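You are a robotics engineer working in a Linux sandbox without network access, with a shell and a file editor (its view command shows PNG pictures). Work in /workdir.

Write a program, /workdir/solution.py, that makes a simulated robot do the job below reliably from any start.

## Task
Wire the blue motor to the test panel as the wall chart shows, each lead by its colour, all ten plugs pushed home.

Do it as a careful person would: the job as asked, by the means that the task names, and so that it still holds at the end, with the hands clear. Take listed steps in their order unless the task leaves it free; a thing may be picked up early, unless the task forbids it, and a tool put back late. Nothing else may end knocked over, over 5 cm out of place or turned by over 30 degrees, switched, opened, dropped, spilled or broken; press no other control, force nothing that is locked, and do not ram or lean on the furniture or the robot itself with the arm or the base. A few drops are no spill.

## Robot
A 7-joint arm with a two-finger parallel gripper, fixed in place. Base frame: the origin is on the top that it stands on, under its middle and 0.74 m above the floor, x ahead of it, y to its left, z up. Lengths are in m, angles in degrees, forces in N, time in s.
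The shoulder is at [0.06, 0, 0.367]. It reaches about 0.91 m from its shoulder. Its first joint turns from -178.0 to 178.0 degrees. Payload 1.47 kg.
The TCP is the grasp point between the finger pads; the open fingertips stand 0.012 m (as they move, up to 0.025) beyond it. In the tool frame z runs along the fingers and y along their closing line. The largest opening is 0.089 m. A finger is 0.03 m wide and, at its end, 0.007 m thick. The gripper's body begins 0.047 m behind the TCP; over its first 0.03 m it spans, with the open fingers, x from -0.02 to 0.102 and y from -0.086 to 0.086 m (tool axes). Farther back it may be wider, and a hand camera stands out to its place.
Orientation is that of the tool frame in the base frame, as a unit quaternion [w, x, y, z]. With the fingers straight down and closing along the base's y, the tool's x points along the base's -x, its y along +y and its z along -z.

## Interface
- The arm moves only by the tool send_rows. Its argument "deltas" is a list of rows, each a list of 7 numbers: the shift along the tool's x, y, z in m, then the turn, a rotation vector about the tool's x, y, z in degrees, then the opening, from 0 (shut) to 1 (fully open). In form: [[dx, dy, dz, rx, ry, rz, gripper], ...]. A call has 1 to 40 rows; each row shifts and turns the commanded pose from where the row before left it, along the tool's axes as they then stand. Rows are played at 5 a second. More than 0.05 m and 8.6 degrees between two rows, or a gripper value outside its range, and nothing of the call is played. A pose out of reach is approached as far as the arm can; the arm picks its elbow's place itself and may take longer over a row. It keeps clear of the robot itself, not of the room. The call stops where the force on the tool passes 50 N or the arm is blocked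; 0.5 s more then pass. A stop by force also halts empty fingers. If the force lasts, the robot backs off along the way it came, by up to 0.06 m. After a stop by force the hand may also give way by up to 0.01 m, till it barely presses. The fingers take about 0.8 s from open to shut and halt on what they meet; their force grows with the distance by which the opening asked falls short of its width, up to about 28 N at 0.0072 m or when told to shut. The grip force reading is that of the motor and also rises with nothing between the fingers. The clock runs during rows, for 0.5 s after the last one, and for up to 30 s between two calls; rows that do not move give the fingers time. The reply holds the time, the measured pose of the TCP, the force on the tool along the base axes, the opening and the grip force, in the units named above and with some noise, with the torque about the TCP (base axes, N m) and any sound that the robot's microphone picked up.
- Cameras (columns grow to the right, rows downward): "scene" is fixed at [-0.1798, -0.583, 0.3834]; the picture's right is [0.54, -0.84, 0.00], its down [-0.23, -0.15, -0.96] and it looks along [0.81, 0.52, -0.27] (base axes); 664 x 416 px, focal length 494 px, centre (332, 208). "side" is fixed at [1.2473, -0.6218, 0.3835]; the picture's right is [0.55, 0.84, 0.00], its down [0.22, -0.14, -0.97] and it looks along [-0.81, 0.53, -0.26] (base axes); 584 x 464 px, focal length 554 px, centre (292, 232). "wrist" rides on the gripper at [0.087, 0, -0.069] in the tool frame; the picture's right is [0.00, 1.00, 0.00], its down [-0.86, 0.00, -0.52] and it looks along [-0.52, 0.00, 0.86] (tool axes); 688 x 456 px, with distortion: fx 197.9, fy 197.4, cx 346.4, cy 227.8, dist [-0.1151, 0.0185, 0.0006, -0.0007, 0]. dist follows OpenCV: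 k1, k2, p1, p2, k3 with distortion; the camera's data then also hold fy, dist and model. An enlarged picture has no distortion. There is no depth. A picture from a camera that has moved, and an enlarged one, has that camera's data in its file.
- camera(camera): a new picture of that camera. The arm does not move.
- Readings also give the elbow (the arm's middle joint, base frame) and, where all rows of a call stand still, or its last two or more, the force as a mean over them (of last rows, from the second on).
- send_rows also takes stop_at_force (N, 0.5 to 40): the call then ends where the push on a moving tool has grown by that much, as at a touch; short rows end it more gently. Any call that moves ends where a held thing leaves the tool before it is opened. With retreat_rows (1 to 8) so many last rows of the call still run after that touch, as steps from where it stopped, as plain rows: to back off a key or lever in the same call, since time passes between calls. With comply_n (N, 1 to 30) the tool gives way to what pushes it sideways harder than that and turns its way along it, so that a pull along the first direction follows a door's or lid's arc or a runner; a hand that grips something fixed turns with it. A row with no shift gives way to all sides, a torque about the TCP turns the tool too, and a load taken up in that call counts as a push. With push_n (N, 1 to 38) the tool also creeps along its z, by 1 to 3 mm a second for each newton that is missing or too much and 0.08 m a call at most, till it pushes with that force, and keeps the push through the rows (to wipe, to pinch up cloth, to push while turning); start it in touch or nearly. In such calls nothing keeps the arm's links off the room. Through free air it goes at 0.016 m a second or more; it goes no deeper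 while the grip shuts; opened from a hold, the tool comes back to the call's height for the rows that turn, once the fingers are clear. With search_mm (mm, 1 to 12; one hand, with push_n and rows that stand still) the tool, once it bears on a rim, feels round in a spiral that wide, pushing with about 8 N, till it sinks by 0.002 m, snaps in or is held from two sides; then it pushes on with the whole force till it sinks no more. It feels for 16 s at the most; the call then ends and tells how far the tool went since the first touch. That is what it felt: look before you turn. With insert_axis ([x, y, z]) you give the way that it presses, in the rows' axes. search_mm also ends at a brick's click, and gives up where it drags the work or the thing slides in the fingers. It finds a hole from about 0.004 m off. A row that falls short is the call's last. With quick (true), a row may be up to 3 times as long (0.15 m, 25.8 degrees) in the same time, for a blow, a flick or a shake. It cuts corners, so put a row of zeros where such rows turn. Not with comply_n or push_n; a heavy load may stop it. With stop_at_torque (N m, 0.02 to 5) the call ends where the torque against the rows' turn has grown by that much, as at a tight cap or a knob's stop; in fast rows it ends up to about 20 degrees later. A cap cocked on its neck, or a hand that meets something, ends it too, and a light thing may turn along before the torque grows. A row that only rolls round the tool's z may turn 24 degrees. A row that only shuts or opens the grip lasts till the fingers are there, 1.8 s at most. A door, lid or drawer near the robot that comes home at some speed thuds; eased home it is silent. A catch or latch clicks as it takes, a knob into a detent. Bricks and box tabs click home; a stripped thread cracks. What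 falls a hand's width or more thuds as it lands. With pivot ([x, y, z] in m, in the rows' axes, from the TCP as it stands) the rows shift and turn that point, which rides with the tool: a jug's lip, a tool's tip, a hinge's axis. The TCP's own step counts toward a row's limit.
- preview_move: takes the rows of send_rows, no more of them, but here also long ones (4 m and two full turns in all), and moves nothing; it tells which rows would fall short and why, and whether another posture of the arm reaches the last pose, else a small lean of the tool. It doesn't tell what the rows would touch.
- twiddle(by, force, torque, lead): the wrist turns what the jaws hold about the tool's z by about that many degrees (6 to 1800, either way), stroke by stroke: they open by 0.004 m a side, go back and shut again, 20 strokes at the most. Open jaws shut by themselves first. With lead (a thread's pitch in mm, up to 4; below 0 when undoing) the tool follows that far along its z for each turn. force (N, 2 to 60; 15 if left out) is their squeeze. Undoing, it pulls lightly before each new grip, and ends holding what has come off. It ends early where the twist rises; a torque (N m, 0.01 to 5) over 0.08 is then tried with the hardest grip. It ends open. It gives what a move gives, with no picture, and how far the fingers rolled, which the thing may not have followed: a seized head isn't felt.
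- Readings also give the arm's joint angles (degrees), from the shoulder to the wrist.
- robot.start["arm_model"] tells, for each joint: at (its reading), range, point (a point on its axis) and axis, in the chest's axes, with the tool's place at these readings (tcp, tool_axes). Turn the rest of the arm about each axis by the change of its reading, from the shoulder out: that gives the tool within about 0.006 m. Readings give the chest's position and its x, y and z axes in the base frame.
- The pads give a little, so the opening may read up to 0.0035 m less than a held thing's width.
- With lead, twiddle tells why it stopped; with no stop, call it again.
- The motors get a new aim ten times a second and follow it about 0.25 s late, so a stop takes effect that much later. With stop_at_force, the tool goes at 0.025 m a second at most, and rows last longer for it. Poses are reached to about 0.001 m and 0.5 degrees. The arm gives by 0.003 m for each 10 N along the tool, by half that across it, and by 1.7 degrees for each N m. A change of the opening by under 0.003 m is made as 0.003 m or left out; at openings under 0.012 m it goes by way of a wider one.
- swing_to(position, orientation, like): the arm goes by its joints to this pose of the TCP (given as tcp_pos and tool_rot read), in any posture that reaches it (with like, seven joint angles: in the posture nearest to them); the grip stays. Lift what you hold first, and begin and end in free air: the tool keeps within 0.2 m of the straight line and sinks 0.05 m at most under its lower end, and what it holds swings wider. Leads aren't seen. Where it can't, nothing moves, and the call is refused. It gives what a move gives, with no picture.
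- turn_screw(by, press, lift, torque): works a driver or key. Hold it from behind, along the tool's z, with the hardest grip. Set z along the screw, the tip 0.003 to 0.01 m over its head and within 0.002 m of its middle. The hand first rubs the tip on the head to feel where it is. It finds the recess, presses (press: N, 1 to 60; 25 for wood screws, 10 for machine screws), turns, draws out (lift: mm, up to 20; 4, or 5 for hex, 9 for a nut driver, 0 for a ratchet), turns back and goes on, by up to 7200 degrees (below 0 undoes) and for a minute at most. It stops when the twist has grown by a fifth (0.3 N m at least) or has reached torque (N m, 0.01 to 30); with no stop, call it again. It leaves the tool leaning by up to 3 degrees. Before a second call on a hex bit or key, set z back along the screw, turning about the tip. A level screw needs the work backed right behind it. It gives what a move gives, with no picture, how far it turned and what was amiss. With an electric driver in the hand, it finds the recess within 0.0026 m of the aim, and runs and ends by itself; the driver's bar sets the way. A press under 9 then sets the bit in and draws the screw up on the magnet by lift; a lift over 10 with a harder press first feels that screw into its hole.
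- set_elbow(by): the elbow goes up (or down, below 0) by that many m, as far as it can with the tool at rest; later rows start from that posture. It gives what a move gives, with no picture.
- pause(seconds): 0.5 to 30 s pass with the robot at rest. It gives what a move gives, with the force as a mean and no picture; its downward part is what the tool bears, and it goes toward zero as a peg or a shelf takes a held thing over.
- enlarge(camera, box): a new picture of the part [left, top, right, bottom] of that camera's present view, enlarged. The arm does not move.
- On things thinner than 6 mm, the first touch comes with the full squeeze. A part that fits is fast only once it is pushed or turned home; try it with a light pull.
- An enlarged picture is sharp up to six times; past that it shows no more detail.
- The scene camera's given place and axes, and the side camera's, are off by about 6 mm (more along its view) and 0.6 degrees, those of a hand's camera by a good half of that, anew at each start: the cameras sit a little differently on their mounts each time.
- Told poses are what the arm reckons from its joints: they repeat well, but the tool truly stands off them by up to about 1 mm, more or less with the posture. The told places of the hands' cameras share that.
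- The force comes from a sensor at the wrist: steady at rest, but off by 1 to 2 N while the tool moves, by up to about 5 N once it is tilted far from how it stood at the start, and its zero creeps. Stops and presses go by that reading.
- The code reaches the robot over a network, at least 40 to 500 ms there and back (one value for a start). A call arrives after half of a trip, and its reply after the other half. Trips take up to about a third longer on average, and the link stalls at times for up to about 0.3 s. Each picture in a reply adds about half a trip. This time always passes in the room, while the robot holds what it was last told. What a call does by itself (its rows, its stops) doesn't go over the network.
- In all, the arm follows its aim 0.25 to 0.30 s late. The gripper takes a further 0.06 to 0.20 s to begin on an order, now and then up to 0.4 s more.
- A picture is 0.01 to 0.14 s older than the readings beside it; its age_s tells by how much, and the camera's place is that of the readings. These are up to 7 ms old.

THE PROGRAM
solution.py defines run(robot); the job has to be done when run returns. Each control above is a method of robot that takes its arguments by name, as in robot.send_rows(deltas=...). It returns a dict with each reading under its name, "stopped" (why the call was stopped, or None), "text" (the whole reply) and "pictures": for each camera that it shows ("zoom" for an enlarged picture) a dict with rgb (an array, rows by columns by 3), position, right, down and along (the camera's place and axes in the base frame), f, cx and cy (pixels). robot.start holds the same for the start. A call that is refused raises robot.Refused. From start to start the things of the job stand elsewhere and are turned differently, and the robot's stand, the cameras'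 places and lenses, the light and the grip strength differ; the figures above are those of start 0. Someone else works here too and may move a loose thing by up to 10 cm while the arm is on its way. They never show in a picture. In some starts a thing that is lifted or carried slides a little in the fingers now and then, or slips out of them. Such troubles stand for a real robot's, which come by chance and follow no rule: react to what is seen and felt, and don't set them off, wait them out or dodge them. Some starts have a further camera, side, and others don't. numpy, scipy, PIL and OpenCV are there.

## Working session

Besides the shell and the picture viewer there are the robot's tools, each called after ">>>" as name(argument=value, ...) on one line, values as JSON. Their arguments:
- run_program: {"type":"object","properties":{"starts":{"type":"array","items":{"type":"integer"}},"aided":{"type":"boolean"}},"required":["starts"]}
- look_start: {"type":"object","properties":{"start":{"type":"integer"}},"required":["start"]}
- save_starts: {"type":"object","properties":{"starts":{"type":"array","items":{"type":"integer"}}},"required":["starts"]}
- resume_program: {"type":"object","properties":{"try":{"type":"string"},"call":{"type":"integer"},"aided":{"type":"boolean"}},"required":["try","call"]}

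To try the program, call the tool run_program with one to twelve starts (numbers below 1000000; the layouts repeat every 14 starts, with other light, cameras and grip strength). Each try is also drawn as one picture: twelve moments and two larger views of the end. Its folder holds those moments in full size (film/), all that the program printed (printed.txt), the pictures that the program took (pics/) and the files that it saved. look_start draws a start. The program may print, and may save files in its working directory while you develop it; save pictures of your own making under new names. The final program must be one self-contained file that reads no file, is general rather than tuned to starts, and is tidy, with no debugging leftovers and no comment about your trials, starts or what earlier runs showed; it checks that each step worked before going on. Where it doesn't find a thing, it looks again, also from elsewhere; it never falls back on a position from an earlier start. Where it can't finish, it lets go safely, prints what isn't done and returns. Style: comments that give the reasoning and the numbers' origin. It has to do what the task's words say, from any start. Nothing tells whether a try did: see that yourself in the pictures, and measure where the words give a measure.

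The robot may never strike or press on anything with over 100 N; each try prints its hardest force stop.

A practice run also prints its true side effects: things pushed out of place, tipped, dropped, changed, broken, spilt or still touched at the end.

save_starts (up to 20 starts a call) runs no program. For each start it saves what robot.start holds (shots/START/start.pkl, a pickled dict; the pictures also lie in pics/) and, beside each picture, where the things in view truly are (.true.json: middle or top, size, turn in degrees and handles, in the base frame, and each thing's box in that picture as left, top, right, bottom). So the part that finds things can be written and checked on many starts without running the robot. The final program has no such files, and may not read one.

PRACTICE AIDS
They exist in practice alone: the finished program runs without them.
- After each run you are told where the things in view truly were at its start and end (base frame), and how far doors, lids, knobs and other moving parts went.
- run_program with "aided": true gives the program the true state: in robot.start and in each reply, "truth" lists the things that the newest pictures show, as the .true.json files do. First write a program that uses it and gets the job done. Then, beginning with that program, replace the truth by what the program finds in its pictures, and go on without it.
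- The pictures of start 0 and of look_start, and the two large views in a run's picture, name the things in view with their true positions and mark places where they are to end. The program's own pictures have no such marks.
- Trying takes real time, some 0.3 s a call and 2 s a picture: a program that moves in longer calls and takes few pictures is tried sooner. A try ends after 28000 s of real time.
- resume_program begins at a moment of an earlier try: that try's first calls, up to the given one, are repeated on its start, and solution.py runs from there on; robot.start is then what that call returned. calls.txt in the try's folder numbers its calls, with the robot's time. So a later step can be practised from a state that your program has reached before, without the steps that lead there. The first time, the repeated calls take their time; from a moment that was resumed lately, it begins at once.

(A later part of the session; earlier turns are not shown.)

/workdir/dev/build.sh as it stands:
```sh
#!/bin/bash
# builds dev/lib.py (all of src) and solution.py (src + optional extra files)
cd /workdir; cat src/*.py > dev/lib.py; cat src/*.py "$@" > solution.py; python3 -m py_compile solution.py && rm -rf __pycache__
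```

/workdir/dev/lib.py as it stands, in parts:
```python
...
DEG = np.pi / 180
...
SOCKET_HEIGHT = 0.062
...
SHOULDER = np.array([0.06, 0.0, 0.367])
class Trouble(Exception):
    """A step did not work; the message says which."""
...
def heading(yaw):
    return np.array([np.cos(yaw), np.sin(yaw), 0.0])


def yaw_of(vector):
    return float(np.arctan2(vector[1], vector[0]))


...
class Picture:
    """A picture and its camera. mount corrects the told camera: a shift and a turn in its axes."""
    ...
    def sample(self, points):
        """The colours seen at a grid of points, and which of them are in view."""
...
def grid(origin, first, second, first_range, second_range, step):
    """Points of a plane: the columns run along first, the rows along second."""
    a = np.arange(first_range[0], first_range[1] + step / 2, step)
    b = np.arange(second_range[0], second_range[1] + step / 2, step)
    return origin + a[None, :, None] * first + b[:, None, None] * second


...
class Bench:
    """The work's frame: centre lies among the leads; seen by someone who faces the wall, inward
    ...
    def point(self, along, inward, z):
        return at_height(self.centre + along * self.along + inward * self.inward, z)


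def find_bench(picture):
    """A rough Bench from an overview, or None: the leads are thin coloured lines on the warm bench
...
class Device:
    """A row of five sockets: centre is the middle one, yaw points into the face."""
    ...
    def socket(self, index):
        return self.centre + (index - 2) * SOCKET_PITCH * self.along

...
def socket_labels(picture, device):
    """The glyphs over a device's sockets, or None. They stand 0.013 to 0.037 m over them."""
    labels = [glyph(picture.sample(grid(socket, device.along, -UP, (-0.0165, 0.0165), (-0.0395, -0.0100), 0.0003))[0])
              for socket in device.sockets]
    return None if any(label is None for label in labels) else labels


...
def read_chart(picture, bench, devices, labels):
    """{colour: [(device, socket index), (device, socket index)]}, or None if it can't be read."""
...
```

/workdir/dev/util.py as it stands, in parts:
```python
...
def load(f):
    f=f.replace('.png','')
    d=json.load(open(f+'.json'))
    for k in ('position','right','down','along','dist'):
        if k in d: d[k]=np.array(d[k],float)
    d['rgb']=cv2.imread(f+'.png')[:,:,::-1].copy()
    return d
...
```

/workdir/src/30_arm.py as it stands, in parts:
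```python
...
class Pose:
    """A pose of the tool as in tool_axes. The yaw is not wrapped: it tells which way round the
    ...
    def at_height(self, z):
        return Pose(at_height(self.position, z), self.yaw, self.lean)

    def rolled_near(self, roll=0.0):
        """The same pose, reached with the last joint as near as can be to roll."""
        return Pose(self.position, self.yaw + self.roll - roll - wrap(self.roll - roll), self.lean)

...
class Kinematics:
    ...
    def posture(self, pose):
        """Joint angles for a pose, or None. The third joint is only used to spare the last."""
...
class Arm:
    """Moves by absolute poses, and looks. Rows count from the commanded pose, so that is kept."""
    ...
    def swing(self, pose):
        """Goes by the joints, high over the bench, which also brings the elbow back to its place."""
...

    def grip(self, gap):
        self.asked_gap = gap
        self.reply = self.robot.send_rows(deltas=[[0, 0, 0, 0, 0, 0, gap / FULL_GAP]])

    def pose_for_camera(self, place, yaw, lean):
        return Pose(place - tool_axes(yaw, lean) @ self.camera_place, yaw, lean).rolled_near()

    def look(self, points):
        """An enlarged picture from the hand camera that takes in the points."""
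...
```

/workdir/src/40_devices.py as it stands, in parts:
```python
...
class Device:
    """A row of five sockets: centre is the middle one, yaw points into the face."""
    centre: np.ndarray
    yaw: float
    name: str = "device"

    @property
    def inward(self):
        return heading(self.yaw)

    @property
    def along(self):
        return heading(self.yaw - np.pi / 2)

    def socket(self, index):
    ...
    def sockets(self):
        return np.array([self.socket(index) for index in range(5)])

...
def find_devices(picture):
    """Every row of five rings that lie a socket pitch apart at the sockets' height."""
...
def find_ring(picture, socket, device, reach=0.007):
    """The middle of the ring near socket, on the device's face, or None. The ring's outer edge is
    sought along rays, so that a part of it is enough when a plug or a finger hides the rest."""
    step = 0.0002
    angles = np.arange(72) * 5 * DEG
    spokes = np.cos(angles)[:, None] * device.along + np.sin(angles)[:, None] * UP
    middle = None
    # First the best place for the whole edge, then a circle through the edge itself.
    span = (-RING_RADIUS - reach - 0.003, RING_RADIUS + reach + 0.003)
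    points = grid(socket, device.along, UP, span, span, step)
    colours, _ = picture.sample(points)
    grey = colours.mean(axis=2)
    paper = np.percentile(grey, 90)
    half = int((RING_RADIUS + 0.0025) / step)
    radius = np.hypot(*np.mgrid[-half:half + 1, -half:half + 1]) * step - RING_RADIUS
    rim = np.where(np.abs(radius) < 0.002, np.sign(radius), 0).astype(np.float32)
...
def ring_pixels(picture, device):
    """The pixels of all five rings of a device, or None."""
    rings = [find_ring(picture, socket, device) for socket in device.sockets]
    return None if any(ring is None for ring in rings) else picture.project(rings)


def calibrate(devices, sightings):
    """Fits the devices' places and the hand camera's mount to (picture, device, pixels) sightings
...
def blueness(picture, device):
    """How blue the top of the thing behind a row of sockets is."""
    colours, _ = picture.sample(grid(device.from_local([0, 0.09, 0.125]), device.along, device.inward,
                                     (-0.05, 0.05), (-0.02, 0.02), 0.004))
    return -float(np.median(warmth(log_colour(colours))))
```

View /workdir/v/a.png

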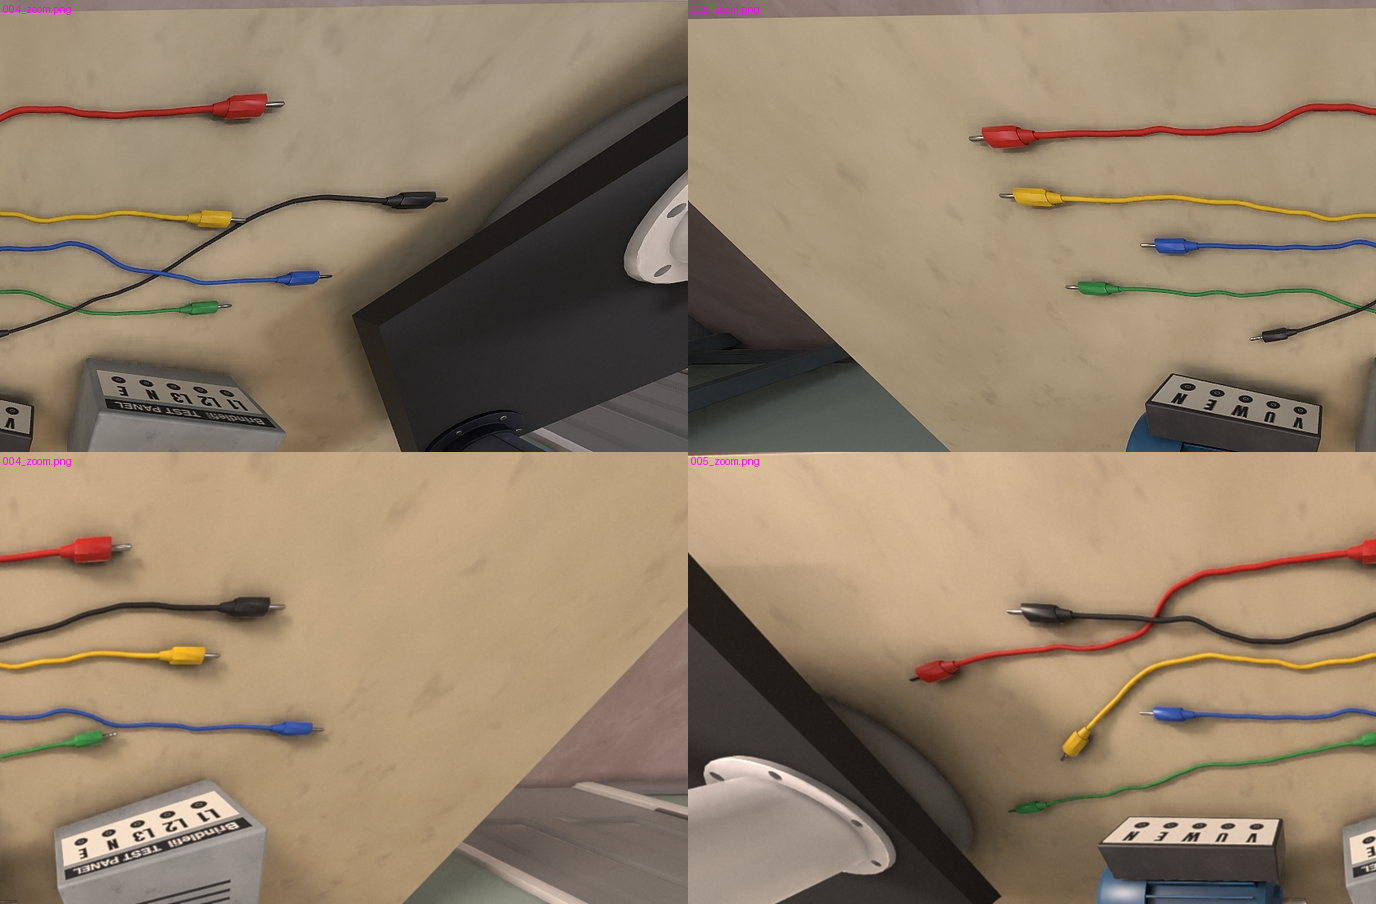

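```bash
cd /workdir; python3 - <<'E'
import re
s=open('src/40_devices.py').read()
s=s.replace("    middle = None\n    # First the best","    # First the best")
open('src/40_devices.py','w').write(s)
E
cat > src/80_job.py <<'E'
# -------------------------------------------------------------------------------------- the job

class Job:
    def __init__(self, robot):
        self.robot = robot
        self.arm = Arm(robot)
        self.bench = None
        self.devices = []
        self.wiring = {}

    # ---- finding things

    def view_from(self, place, yaw, lean):
        """Brings the hand camera to place, or as near to it as the arm reaches."""
        towards_robot = np.sign((SHOULDER - place) @ self.bench.along) * self.bench.along
        for shift in np.arange(0, 0.3, 0.03):
            for swerve in (0, 15 * DEG, -15 * DEG):
                for side in (towards_robot, heading(yaw_of(place - SHOULDER))):
                    pose = self.arm.pose_for_camera(place + shift * side, yaw + swerve, lean)
                    if self.arm.kinematics.posture(pose) is not None:
                        return self.arm.travel(pose)
        raise Trouble("a viewpoint is out of reach")

    def locate_bench(self):
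        """From the fixed cameras; failing that from the hand's, with the arm elsewhere."""
        pictures = self.robot.start["pictures"]
        names = sorted(pictures)
        for bearing in (0, -30 * DEG, 30 * DEG, None):
            for name in names:
                self.bench = find_bench(Picture(pictures[name]))
                if self.bench is not None:
                    return
            if bearing is not None:
                place = at_height(SHOULDER + 0.33 * heading(bearing), 0.42)
                self.arm.swing(Pose(place, bearing + np.pi, 0.0).rolled_near())
                pictures = {name: self.robot.camera(camera=name)["pictures"][name] for name in names}
        raise Trouble("the bench with the leads was not found")

    def overlook(self, along=0.0, inward=-0.04, lean=10 * DEG):
        """Puts the camera 0.4 m over the leads, from where it sees all of them and the sockets."""
        self.view_from(self.bench.point(along, inward, 0.40), self.bench.yaw, lean)

    def locate_devices(self):
        """Finds both rows of sockets, then looks at each from three sides. Returns their labels."""
        for along, inward in ((0, -0.04), (0.10, -0.08), (-0.10, -0.08), (0, 0.03), (0, -0.14)):
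            self.overlook(along, inward)
            for middle, half in ((0, 0.30), (-0.2, 0.2), (0.2, 0.2)):
                picture = self.arm.look([self.bench.point(middle + a, b, SOCKET_HEIGHT)
                                         for a in (-half, half) for b in (0.06, 0.32)])
                for device in find_devices(picture):
                    if all(np.linalg.norm(device.centre - known.centre) > 0.1 for known in self.devices):
                        device.blueness = blueness(picture, device)
                        self.devices.append(device)
                if len(self.devices) >= 2:
                    break
            if len(self.devices) >= 2:
                break
        else:
            raise Trouble("the sockets of the panel and the motor were not both found")
        self.devices.sort(key=lambda device: device.blueness)
        self.devices = [self.devices[0], self.devices[-1]]
        self.devices[0].name, self.devices[1].name = "panel", "motor"
        sightings, labels = [], []
        for device in self.devices:
            fronts = []
            for swerve, lean, height in ((-30, 20, 0.27), (0, 30, 0.21), (30, 20, 0.27), (-10, 25, 0.24), (10, 35, 0.24)):
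                self.view_from(at_height(device.centre - 0.2 * device.inward, height),
                               device.yaw + swerve * DEG, lean * DEG)
                picture = self.arm.look(device.label_plate)
                for seen in find_devices(picture):
                    pixels = ring_pixels(picture, seen)
                    if pixels is not None and np.linalg.norm(seen.centre - device.centre) < 0.12:
                        sightings.append((picture, device, pixels))
                        fronts.append((abs(swerve), socket_labels(picture, seen)))
                        device.centre, device.yaw = seen.centre, seen.yaw
                legible = [front for front in fronts if front[1] is not None]
                if len(fronts) >= 3 and legible:
                    break
            if len(fronts) < 2 or not legible:
                raise Trouble(f"the {device.name}'s sockets could not be made out")
            labels.append(min(legible, key=lambda front: front[0])[1])
        self.arm.mount, misfit = calibrate(self.devices, sightings)
        if misfit > 0.001:
            raise Trouble("the views of the sockets do not agree")
        return labels

    def read_wiring(self, labels):
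        middle = float(np.mean([(device.centre - self.bench.centre) @ self.bench.along for device in self.devices]))
        for along, inward, half in ((0, -0.04, 0.30), (0, -0.08, 0.38), (0.1, 0.02, 0.30), (-0.1, 0.02, 0.30)):
            self.overlook(middle + along, inward, 38 * DEG)
            picture = self.arm.look([self.bench.point(middle + a, 0.45, z) for a in (-half, half) for z in (0.0, 0.38)])
            self.wiring = read_chart(picture, self.bench, self.devices, labels) or {}
            if self.wiring:
                return
        raise Trouble("the chart could not be read")

    def survey_pictures(self):
        return [self.arm.look([self.bench.point(a * side, b, 0) for a in (-0.03, 0.44) for b in (-0.18, 0.26)])
                for side in (-1, 1)]


E
python3 - <<'E'
s=open('/workdir/src/30_arm.py').read()
s=s.replace('''    def grip(self, gap):''','''    def travel(self, pose):
        """Swings to a pose. A wrist that turns much while the arm is bent over throws the hand
        wide, so then the tool first goes there upright and only turns once it is there."""
        if abs(pose.roll - self.pose.roll) > 100 * DEG and np.linalg.norm(pose.position - self.position) > 0.15:
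            upright = Pose(pose.position, pose.yaw + pose.roll - np.clip(self.pose.roll, -2.6, 2.6), 0.0)
            if self.kinematics.posture(upright) is not None:
                self.swing(upright)
        self.swing(pose)

    def grip(self, gap):''')
open('/workdir/src/30_arm.py','w').write(s)
s=open('/workdir/src/40_devices.py').read()
s=s.replace('''    name: str = "device"
''','''    name: str = "device"
    blueness: float = 0.0
''')
open('/workdir/src/40_devices.py','w').write(s)
E
cat > dev/e6.py <<'E'
def run(robot):
    import pickle
    job=Job(robot); arm=job.arm; log={}
    try:
        job.locate_bench()
        labels=job.locate_devices()
        job.read_wiring(labels)
        job.overlook()
        pics=job.survey_pictures()
        log=dict(bench=(job.bench.centre,job.bench.yaw),devices=[(d.centre,d.yaw,d.name) for d in job.devices],mount=arm.mount,
                 pics=[(p.data,p.hidden) for p in pics],start={k:v for k,v in robot.start.items() if k!='pictures'},
                 wiring={c:[(d.name,i) for d,i in w] for c,w in job.wiring.items()})
        print([[i for _,i in w] for w in job.wiring.values()])
    except Trouble as t:
        print('TROUBLE',t)
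    pickle.dump(log,open('log.pkl','wb'))
E
dev/build.sh dev/e6.py; python3 -c "
import pickle
s=pickle.load(open('shots/0/start.pkl','rb')); print(s['arm_model']['range'])"
```

```text
[[-175.0, 175.0], [-116.0, 118.0], [-175.0, 175.0], [-3.0, 181.0], [-175.0, 175.0], [-95.0, 178.0], [-175.0, 175.0]]
```

>>> run_program(starts=[14,1,2,3,5,6,7])

```text
start 14: the program ran to its end; ended at 17 s after 19 calls; force stops 0; side effects: none; picture: runs/009_start14/film.png
truly, at the start (base frame, m): red test lead middle [0.574, -0.255, 0.003]; red plug middle [0.344, -0.266, 0.006], turned -88.0 degrees; red plug middle [0.805, -0.252, 0.006], turned -98.0 degrees; black test lead middle [0.504, -0.243, 0.005]; black plug middle [0.273, -0.239, 0.006], turned 90.0 degrees; black plug middle [0.733, -0.268, 0.006], turned -91.0 degrees; yellow test lead middle [0.584, -0.173, 0.003]; yellow plug middle [0.353, -0.157, 0.006], turned -105.0 degrees; yellow plug middle [0.814, -0.177, 0.006], turned -150.0 degrees; blue test lead middle [0.473, -0.173, 0.004]; blue plug middle [0.244, -0.191, 0.006], turned 92.0 degrees; blue plug middle [0.699, -0.129, 0.006], turned -79.0 degrees; green test lead middle [0.618, -0.063, 0.003]; green plug middle [0.386, -0.038, 0.006], turned -153.0 degrees; green plug middle [0.85, -0.086, 0.006], turned -116.0 degrees; grey test panel middle [0.35, 0.065, 0.07], turned -2.0 degrees
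truly, at the end (base frame, m): red test lead middle [0.574, -0.255, 0.003]; red plug middle [0.344, -0.266, 0.006], turned -88.0 degrees; red plug middle [0.805, -0.252, 0.006], turned -98.0 degrees; black test lead middle [0.504, -0.243, 0.005]; black plug middle [0.273, -0.239, 0.006], turned 90.0 degrees; black plug middle [0.733, -0.268, 0.006], turned -91.0 degrees; yellow test lead middle [0.584, -0.173, 0.003]; yellow plug middle [0.353, -0.157, 0.006], turned -105.0 degrees; yellow plug middle [0.814, -0.177, 0.006], turned -150.0 degrees; blue test lead middle [0.473, -0.173, 0.004]; blue plug middle [0.244, -0.191, 0.006], turned 92.0 degrees; blue plug middle [0.699, -0.129, 0.006], turned -79.0 degrees; green test lead middle [0.618, -0.063, 0.003]; green plug middle [0.386, -0.038, 0.006], turned -153.0 degrees; green plug middle [0.85, -0.086, 0.006], turned -116.0 degrees; grey test panel middle [0.35, 0.065, 0.07], turned -2.0 degrees
[[2, 2], [1, 0], [3, 4], [0, 1], [4, 3]]

start 1: the program ran to its end; ended at 16 s after 19 calls; force stops 0; side effects: none; picture: runs/009_start1/film.png
truly, at the start (base frame, m): red test lead middle [0.42, 0.154, 0.003]; red plug middle [0.647, 0.19, 0.006], turned -101.0 degrees; red plug middle [0.193, 0.115, 0.006], turned 98.0 degrees; black test lead middle [0.562, 0.147, 0.004]; black plug middle [0.793, 0.153, 0.006], turned 76.0 degrees; black plug middle [0.33, 0.157, 0.007], turned -166.0 degrees; yellow test lead middle [0.515, 0.111, 0.003]; yellow plug middle [0.746, 0.119, 0.006], turned 61.0 degrees; yellow plug middle [0.3, 0.045, 0.006], turned 104.0 degrees; blue test lead middle [0.652, 0.064, 0.003]; blue plug middle [0.885, 0.053, 0.006], turned -4.0 degrees; blue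 plug middle [0.42, 0.075, 0.006], turned 57.0 degrees; green test lead middle [0.425, 0.009, 0.003]; green plug middle [0.655, 0.047, 0.006], turned 42.0 degrees; green plug middle [0.195, -0.03, 0.006], turned 79.0 degrees; rewound blue motor middle [0.44, -0.118, 0.07], turned 178.0 degrees
truly, at the end (base frame, m): red test lead middle [0.42, 0.154, 0.003]; red plug middle [0.647, 0.19, 0.006], turned -101.0 degrees; red plug middle [0.193, 0.115, 0.006], turned 98.0 degrees; black test lead middle [0.562, 0.147, 0.004]; black plug middle [0.793, 0.153, 0.006], turned 76.0 degrees; black plug middle [0.33, 0.157, 0.007], turned -166.0 degrees; yellow test lead middle [0.515, 0.111, 0.003]; yellow plug middle [0.746, 0.119, 0.006], turned 61.0 degrees; yellow plug middle [0.3, 0.045, 0.006], turned 104.0 degrees; blue test lead middle [0.652, 0.064, 0.003]; blue plug middle [0.885, 0.053, 0.006], turned -4.0 degrees; blue plug middle [0.42, 0.075, 0.006], turned 57.0 degrees; green test lead middle [0.425, 0.009, 0.003]; green plug middle [0.655, 0.047, 0.006], turned 42.0 degrees; green plug middle [0.195, -0.03, 0.006], turned 79.0 degrees; rewound blue motor middle [0.44, -0.118, 0.07], turned 178.0 degrees
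[[2, 2], [1, 0], [3, 4], [0, 1], [4, 3]]

start 2: the program ran to its end; ended at 16 s after 19 calls; force stops 0; side effects: none; picture: runs/009_start2/film.png
truly, at the start (base frame, m): red test lead middle [0.334, -0.502, 0.003]; red plug middle [0.16, -0.347, 0.006], turned -180.0 degrees; red plug middle [0.508, -0.656, 0.006], turned -161.0 degrees; black test lead middle [0.259, -0.389, 0.003]; black plug middle [0.093, -0.226, 0.006], turned -161.0 degrees; black plug middle [0.424, -0.553, 0.006], turned -173.0 degrees; yellow test lead middle [0.372, -0.368, 0.004]; yellow plug middle [0.163, -0.266, 0.006], turned 62.0 degrees; yellow plug middle [0.554, -0.507, 0.006], turned -140.0 degrees; blue test lead middle [0.3, -0.288, 0.003]; blue plug middle [0.109, -0.155, 0.006], turned 143.0 degrees; blue plug middle [0.491, -0.421, 0.006], turned -156.0 degrees; green test lead middle [0.39, -0.399, 0.003]; green plug middle [0.218, -0.245, 0.006], turned -131.0 degrees; green plug middle [0.564, -0.552, 0.006], turned -133.0 degrees; grey test panel middle [0.32, -0.156, 0.07], turned -37.0 degrees
truly, at the end (base frame, m): red test lead middle [0.334, -0.502, 0.003]; red plug middle [0.16, -0.347, 0.006], turned -180.0 degrees; red plug middle [0.508, -0.656, 0.006], turned -161.0 degrees; black test lead middle [0.259, -0.389, 0.003]; black plug middle [0.093, -0.226, 0.006], turned -161.0 degrees; black plug middle [0.424, -0.553, 0.006], turned -173.0 degrees; yellow test lead middle [0.372, -0.368, 0.004]; yellow plug middle [0.163, -0.266, 0.006], turned 62.0 degrees; yellow plug middle [0.554, -0.507, 0.006], turned -140.0 degrees; blue test lead middle [0.3, -0.288, 0.003]; blue plug middle [0.109, -0.155, 0.006], turned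 143.0 degrees; blue plug middle [0.491, -0.421, 0.006], turned -156.0 degrees; green test lead middle [0.39, -0.399, 0.003]; green plug middle [0.218, -0.245, 0.006], turned -131.0 degrees; green plug middle [0.564, -0.552, 0.006], turned -133.0 degrees; rewound blue motor middle [0.559, -0.304, 0.07], turned -42.0 degrees
[[2, 2], [1, 0], [3, 4], [0, 1], [4, 3]]

start 3: the program ran to its end; ended at 19 s after 19 calls; force stops 0; side effects: none; picture: runs/009_start3/film.png
truly, at the start (base frame, m): red test lead middle [0.644, -0.147, 0.003]; red plug middle [0.411, -0.136, 0.006], turned -141.0 degrees; red plug middle [0.876, -0.157, 0.006], turned -122.0 degrees; black test lead middle [0.503, -0.103, 0.003]; black plug middle [0.273, -0.095, 0.006], turned -86.0 degrees; black plug middle [0.735, -0.125, 0.006], turned 76.0 degrees; yellow test lead middle [0.592, -0.051, 0.004]; yellow plug middle [0.362, -0.072, 0.006], turned -90.0 degrees; yellow plug middle [0.824, -0.041, 0.006], turned -164.0 degrees; blue test lead middle [0.51, -0.068, 0.004]; blue plug middle [0.291, -0.14, 0.006], turned 93.0 degrees; blue plug middle [0.74, -0.033, 0.006], turned -78.0 degrees; green test lead middle [0.642, 0.012, 0.003]; green plug middle [0.411, -0.014, 0.006], turned -141.0 degrees; green plug middle [0.874, 0.039, 0.006], turned -104.0 degrees
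truly, at the end (base frame, m): red test lead middle [0.644, -0.147, 0.003]; red plug middle [0.411, -0.136, 0.006], turned -141.0 degrees; red plug middle [0.876, -0.157, 0.006], turned -122.0 degrees; black test lead middle [0.503, -0.103, 0.003]; black plug middle [0.273, -0.095, 0.006], turned -86.0 degrees; black plug middle [0.735, -0.125, 0.006], turned 76.0 degrees; yellow test lead middle [0.592, -0.051, 0.004]; yellow plug middle [0.362, -0.072, 0.006], turned -90.0 degrees; yellow plug middle [0.824, -0.041, 0.006], turned -164.0 degrees; blue test lead middle [0.51, -0.068, 0.004]; blue plug middle [0.291, -0.14, 0.006], turned 93.0 degrees; blue plug middle [0.74, -0.033, 0.006], turned -78.0 degrees; green test lead middle [0.642, 0.012, 0.003]; green plug middle [0.411, -0.014, 0.006], turned -141.0 degrees; green plug middle [0.874, 0.039, 0.006], turned -104.0 degrees; rewound blue motor middle [0.668, 0.126, 0.07], turned 7.0 degrees
[[2, 2], [1, 0], [3, 4], [0, 1], [4, 3]]

start 5: the program ran to its end; ended at 20 s after 22 calls; force stops 0; side effects: none; picture: runs/009_start5/film.png
truly, at the start (base frame, m): red test lead middle [0.5, 0.349, 0.003]; red plug middle [0.329, 0.191, 0.006], turned 165.0 degrees; red plug middle [0.672, 0.506, 0.006], turned -90.0 degrees; black test lead middle [0.394, 0.281, 0.003]; black plug middle [0.236, 0.11, 0.006], turned -70.0 degrees; black plug middle [0.553, 0.452, 0.006], turned -80.0 degrees; yellow test lead middle [0.475, 0.43, 0.003]; yellow plug middle [0.316, 0.259, 0.006], turned -71.0 degrees; yellow plug middle [0.634, 0.6, 0.006], turned -104.0 degrees; blue test lead middle [0.316, 0.331, 0.003]; blue plug middle [0.161, 0.158, 0.006], turned -134.0 degrees; blue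 plug middle [0.471, 0.505, 0.006], turned -72.0 degrees; green test lead middle [0.343, 0.421, 0.003]; green plug middle [0.181, 0.253, 0.006], turned -101.0 degrees; green plug middle [0.505, 0.589, 0.006], turned -64.0 degrees; grey test panel middle [0.124, 0.364, 0.07], turned 38.0 degrees
truly, at the end (base frame, m): red test lead middle [0.5, 0.349, 0.003]; red plug middle [0.329, 0.191, 0.006], turned 165.0 degrees; red plug middle [0.672, 0.506, 0.006], turned -90.0 degrees; black test lead middle [0.394, 0.281, 0.003]; black plug middle [0.236, 0.11, 0.006], turned -70.0 degrees; black plug middle [0.553, 0.452, 0.006], turned -80.0 degrees; yellow test lead middle [0.475, 0.43, 0.003]; yellow plug middle [0.316, 0.259, 0.006], turned -71.0 degrees; yellow plug middle [0.634, 0.6, 0.006], turned -104.0 degrees; blue test lead middle [0.316, 0.331, 0.003]; blue plug middle [0.161, 0.158, 0.006], turned -134.0 degrees; blue plug middle [0.471, 0.505, 0.006], turned -72.0 degrees; green test lead middle [0.343, 0.421, 0.003]; green plug middle [0.181, 0.253, 0.006], turned -101.0 degrees; green plug middle [0.505, 0.589, 0.006], turned -64.0 degrees; rewound blue motor middle [0.296, 0.572, 0.07], turned 44.0 degrees
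[[2, 2], [1, 0], [3, 4], [0, 1], [4, 3]]

start 6: the program ran to its end; ended at 23 s after 19 calls; force stops 0; side effects: none; picture: runs/009_start6/film.png
truly, at the start (base frame, m): red test lead middle [0.593, -0.263, 0.003]; red plug middle [0.36, -0.257, 0.006], turned -140.0 degrees; red plug middle [0.826, -0.269, 0.006], turned -121.0 degrees; black test lead middle [0.46, -0.216, 0.003]; black plug middle [0.227, -0.221, 0.006], turned -115.0 degrees; black plug middle [0.693, -0.212, 0.006], turned -127.0 degrees; yellow test lead middle [0.549, -0.168, 0.003]; yellow plug middle [0.317, -0.187, 0.006], turned -113.0 degrees; yellow plug middle [0.782, -0.15, 0.006], turned -146.0 degrees; blue test lead middle [0.459, -0.054, 0.003]; blue plug middle [0.226, -0.058, 0.006], turned 179.0 degrees; blue plug middle [0.692, -0.049, 0.006], turned -119.0 degrees; green test lead middle [0.644, -0.142, 0.003]; green plug middle [0.412, -0.154, 0.006], turned -144.0 degrees; green plug middle [0.877, -0.129, 0.006], turned -107.0 degrees
truly, at the end (base frame, m): red test lead middle [0.593, -0.263, 0.003]; red plug middle [0.36, -0.257, 0.006], turned -140.0 degrees; red plug middle [0.826, -0.269, 0.006], turned -121.0 degrees; black test lead middle [0.46, -0.216, 0.003]; black plug middle [0.227, -0.221, 0.006], turned -115.0 degrees; black plug middle [0.693, -0.212, 0.006], turned -127.0 degrees; yellow test lead middle [0.549, -0.168, 0.003]; yellow plug middle [0.317, -0.187, 0.006], turned -113.0 degrees; yellow plug middle [0.782, -0.15, 0.006], turned -146.0 degrees; blue test lead middle [0.459, -0.054, 0.003]; blue plug middle [0.226, -0.058, 0.006], turned 179.0 degrees; blue plug middle [0.692, -0.049, 0.006], turned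 -119.0 degrees; green test lead middle [0.644, -0.142, 0.003]; green plug middle [0.412, -0.154, 0.006], turned -144.0 degrees; green plug middle [0.877, -0.129, 0.006], turned -107.0 degrees; rewound blue motor middle [0.634, 0.107, 0.07], turned -1.0 degrees
[[2, 2], [1, 0], [3, 4], [0, 1], [4, 3]]

start 7: the program ran to its end; ended at 20 s after 19 calls; force stops 0; side effects: none; picture: runs/009_start7/film.png
truly, at the start (base frame, m): red test lead middle [0.286, -0.498, 0.003]; red plug middle [0.113, -0.343, 0.006], turned 180.0 degrees; red plug middle [0.46, -0.654, 0.006], turned -161.0 degrees; black test lead middle [0.22, -0.395, 0.003]; black plug middle [0.05, -0.236, 0.006], turned -160.0 degrees; black plug middle [0.39, -0.554, 0.006], turned -171.0 degrees; yellow test lead middle [0.363, -0.459, 0.003]; yellow plug middle [0.196, -0.297, 0.006], turned -162.0 degrees; yellow plug middle [0.531, -0.621, 0.006], turned 165.0 degrees; blue test lead middle [0.311, -0.325, 0.003]; blue plug middle [0.154, -0.152, 0.006], turned 130.0 degrees; blue plug middle [0.468, -0.497, 0.006], turned -168.0 degrees; green test lead middle [0.391, -0.377, 0.003]; green plug middle [0.246, -0.194, 0.006], turned 161.0 degrees; green plug middle [0.536, -0.559, 0.006], turned -162.0 degrees; grey test panel middle [0.384, -0.152, 0.07], turned -51.0 degrees
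truly, at the end (base frame, m): red test lead middle [0.286, -0.498, 0.003]; red plug middle [0.113, -0.343, 0.006], turned 180.0 degrees; red plug middle [0.46, -0.654, 0.006], turned -161.0 degrees; black test lead middle [0.22, -0.395, 0.003]; black plug middle [0.05, -0.236, 0.006], turned -160.0 degrees; black plug middle [0.39, -0.554, 0.006], turned -171.0 degrees; yellow test lead middle [0.363, -0.459, 0.003]; yellow plug middle [0.196, -0.297, 0.006], turned -162.0 degrees; yellow plug middle [0.531, -0.621, 0.006], turned 165.0 degrees; blue test lead middle [0.311, -0.325, 0.003]; blue plug middle [0.154, -0.152, 0.006], turned 130.0 degrees; blue plug middle [0.468, -0.497, 0.006], turned -168.0 degrees; green test lead middle [0.391, -0.377, 0.003]; green plug middle [0.246, -0.194, 0.006], turned 161.0 degrees; green plug middle [0.536, -0.559, 0.006], turned -162.0 degrees; grey test panel middle [0.384, -0.152, 0.07], turned -51.0 degrees
[[2, 2], [1, 0], [3, 4], [0, 1], [4, 3]]
```

```bash
cd /workdir
cat > dev/common.py <<'E'
import sys, pickle, glob, json
sys.path.insert(0,'/workdir/dev')
from lib import *
def load_log(f):
    L=pickle.load(open(f,'rb'))
    bench=Bench(*L['bench']); devs=[Device(*d) for d in L['devices']]
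    pics=[]
    for d,h in L['pics']:
        p=Picture(d,L['mount']); p.hidden=h; pics.append(p)
    return L,bench,devs,pics
def save(name,im): cv2.imwrite('/workdir/v/'+name,np.clip(im,0,255).astype(np.uint8)[:,:,::-1])
E
cat > dev/t1.py <<'E'
from common import *
ims=[]
for f in sorted(glob.glob('runs/009_start*/log.pkl')):
    L,bench,devs,pics=load_log(f)
    pts=grid(bench.point(0,0,0.0065),bench.along,-bench.inward,(-0.48,0.48),(-0.26,0.22),0.001)
    im=np.zeros(pts.shape)
    for p in pics:
        c,s=p.sample(pts); im[s]=c[s]
    ims.append(cv2.resize(im,None,fx=0.7,fy=0.7,interpolation=cv2.INTER_AREA))
    W={d.name:d for d in devs}
    print(f[5:16],np.round(L['mount'][:3]*1000,1),[(d.name,np.round(d.centre,4).tolist(),round(d.yaw/DEG,1)) for d in devs],
      [round(np.linalg.norm(W[a[0]].socket(a[1])-W[b[0]].socket(b[1])),3) for a,b in L['wiring'].values()])
ims.append(ims[0]*0)
save('a.png',np.vstack([np.hstack(ims[i:i+2]) for i in range(0,8,2)]))
E
python3 dev/t1.py
```

```text
009_start1/ [-0.5  1.  -1.5] [('panel', [0.7123, -0.032, 0.062], np.float64(-71.0)), ('motor', [0.444, -0.0324, 0.062], np.float64(-91.7))] [np.float64(0.268), np.float64(0.232), np.float64(0.305), np.float64(0.3), np.float64(0.239)]
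009_start14 [-0.7  0.2 -7.6] [('panel', [0.3467, -0.0083, 0.0621], np.float64(88.0)), ('motor', [0.5924, -0.0081, 0.0621], np.float64(62.5))] [np.float64(0.246), np.float64(0.221), np.float64(0.274), np.float64(0.284), np.float64(0.208)]
009_start2/ [-1.   1.  -2.6] [('panel', [0.2747, -0.2139, 0.062], np.float64(52.5)), ('motor', [0.5026, -0.3683, 0.062], np.float64(48.4))] [np.float64(0.275), np.float64(0.241), np.float64(0.309), np.float64(0.31), np.float64(0.241)]
009_start3/ [ 2.5 -1.6 -1.2] [('panel', [0.4132, 0.0462, 0.062], np.float64(97.8)), ('motor', [0.6803, 0.041, 0.062], np.float64(96.6))] [np.float64(0.267), np.float64(0.233), np.float64(0.301), np.float64(0.301), np.float64(0.233)]
009_start5/ [-3.3  2.4 -2.6] [('panel', [0.1695, 0.3067, 0.062], np.float64(128.5)), ('motor', [0.3563, 0.5121, 0.062], np.float64(134.5))] [np.float64(0.278), np.float64(0.243), np.float64(0.312), np.float64(0.311), np.float64(0.244)]
009_start6/ [  0.    3.6 -11.5] [('panel', [0.3929, -0.0442, 0.062], np.float64(93.4)), ('motor', [0.6342, 0.0214, 0.062], np.float64(89.3))] [np.float64(0.25), np.float64(0.218), np.float64(0.283), np.float64(0.284), np.float64(0.216)]
009_start7/ [ 2.4  3.3 -5. ] [('panel', [0.3275, -0.1981, 0.0619], np.float64(39.6)), ('motor', [0.4895, -0.3946, 0.0619], np.float64(25.1))] [np.float64(0.255), np.float64(0.223), np.float64(0.287), np.float64(0.29), np.float64(0.219)]
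```

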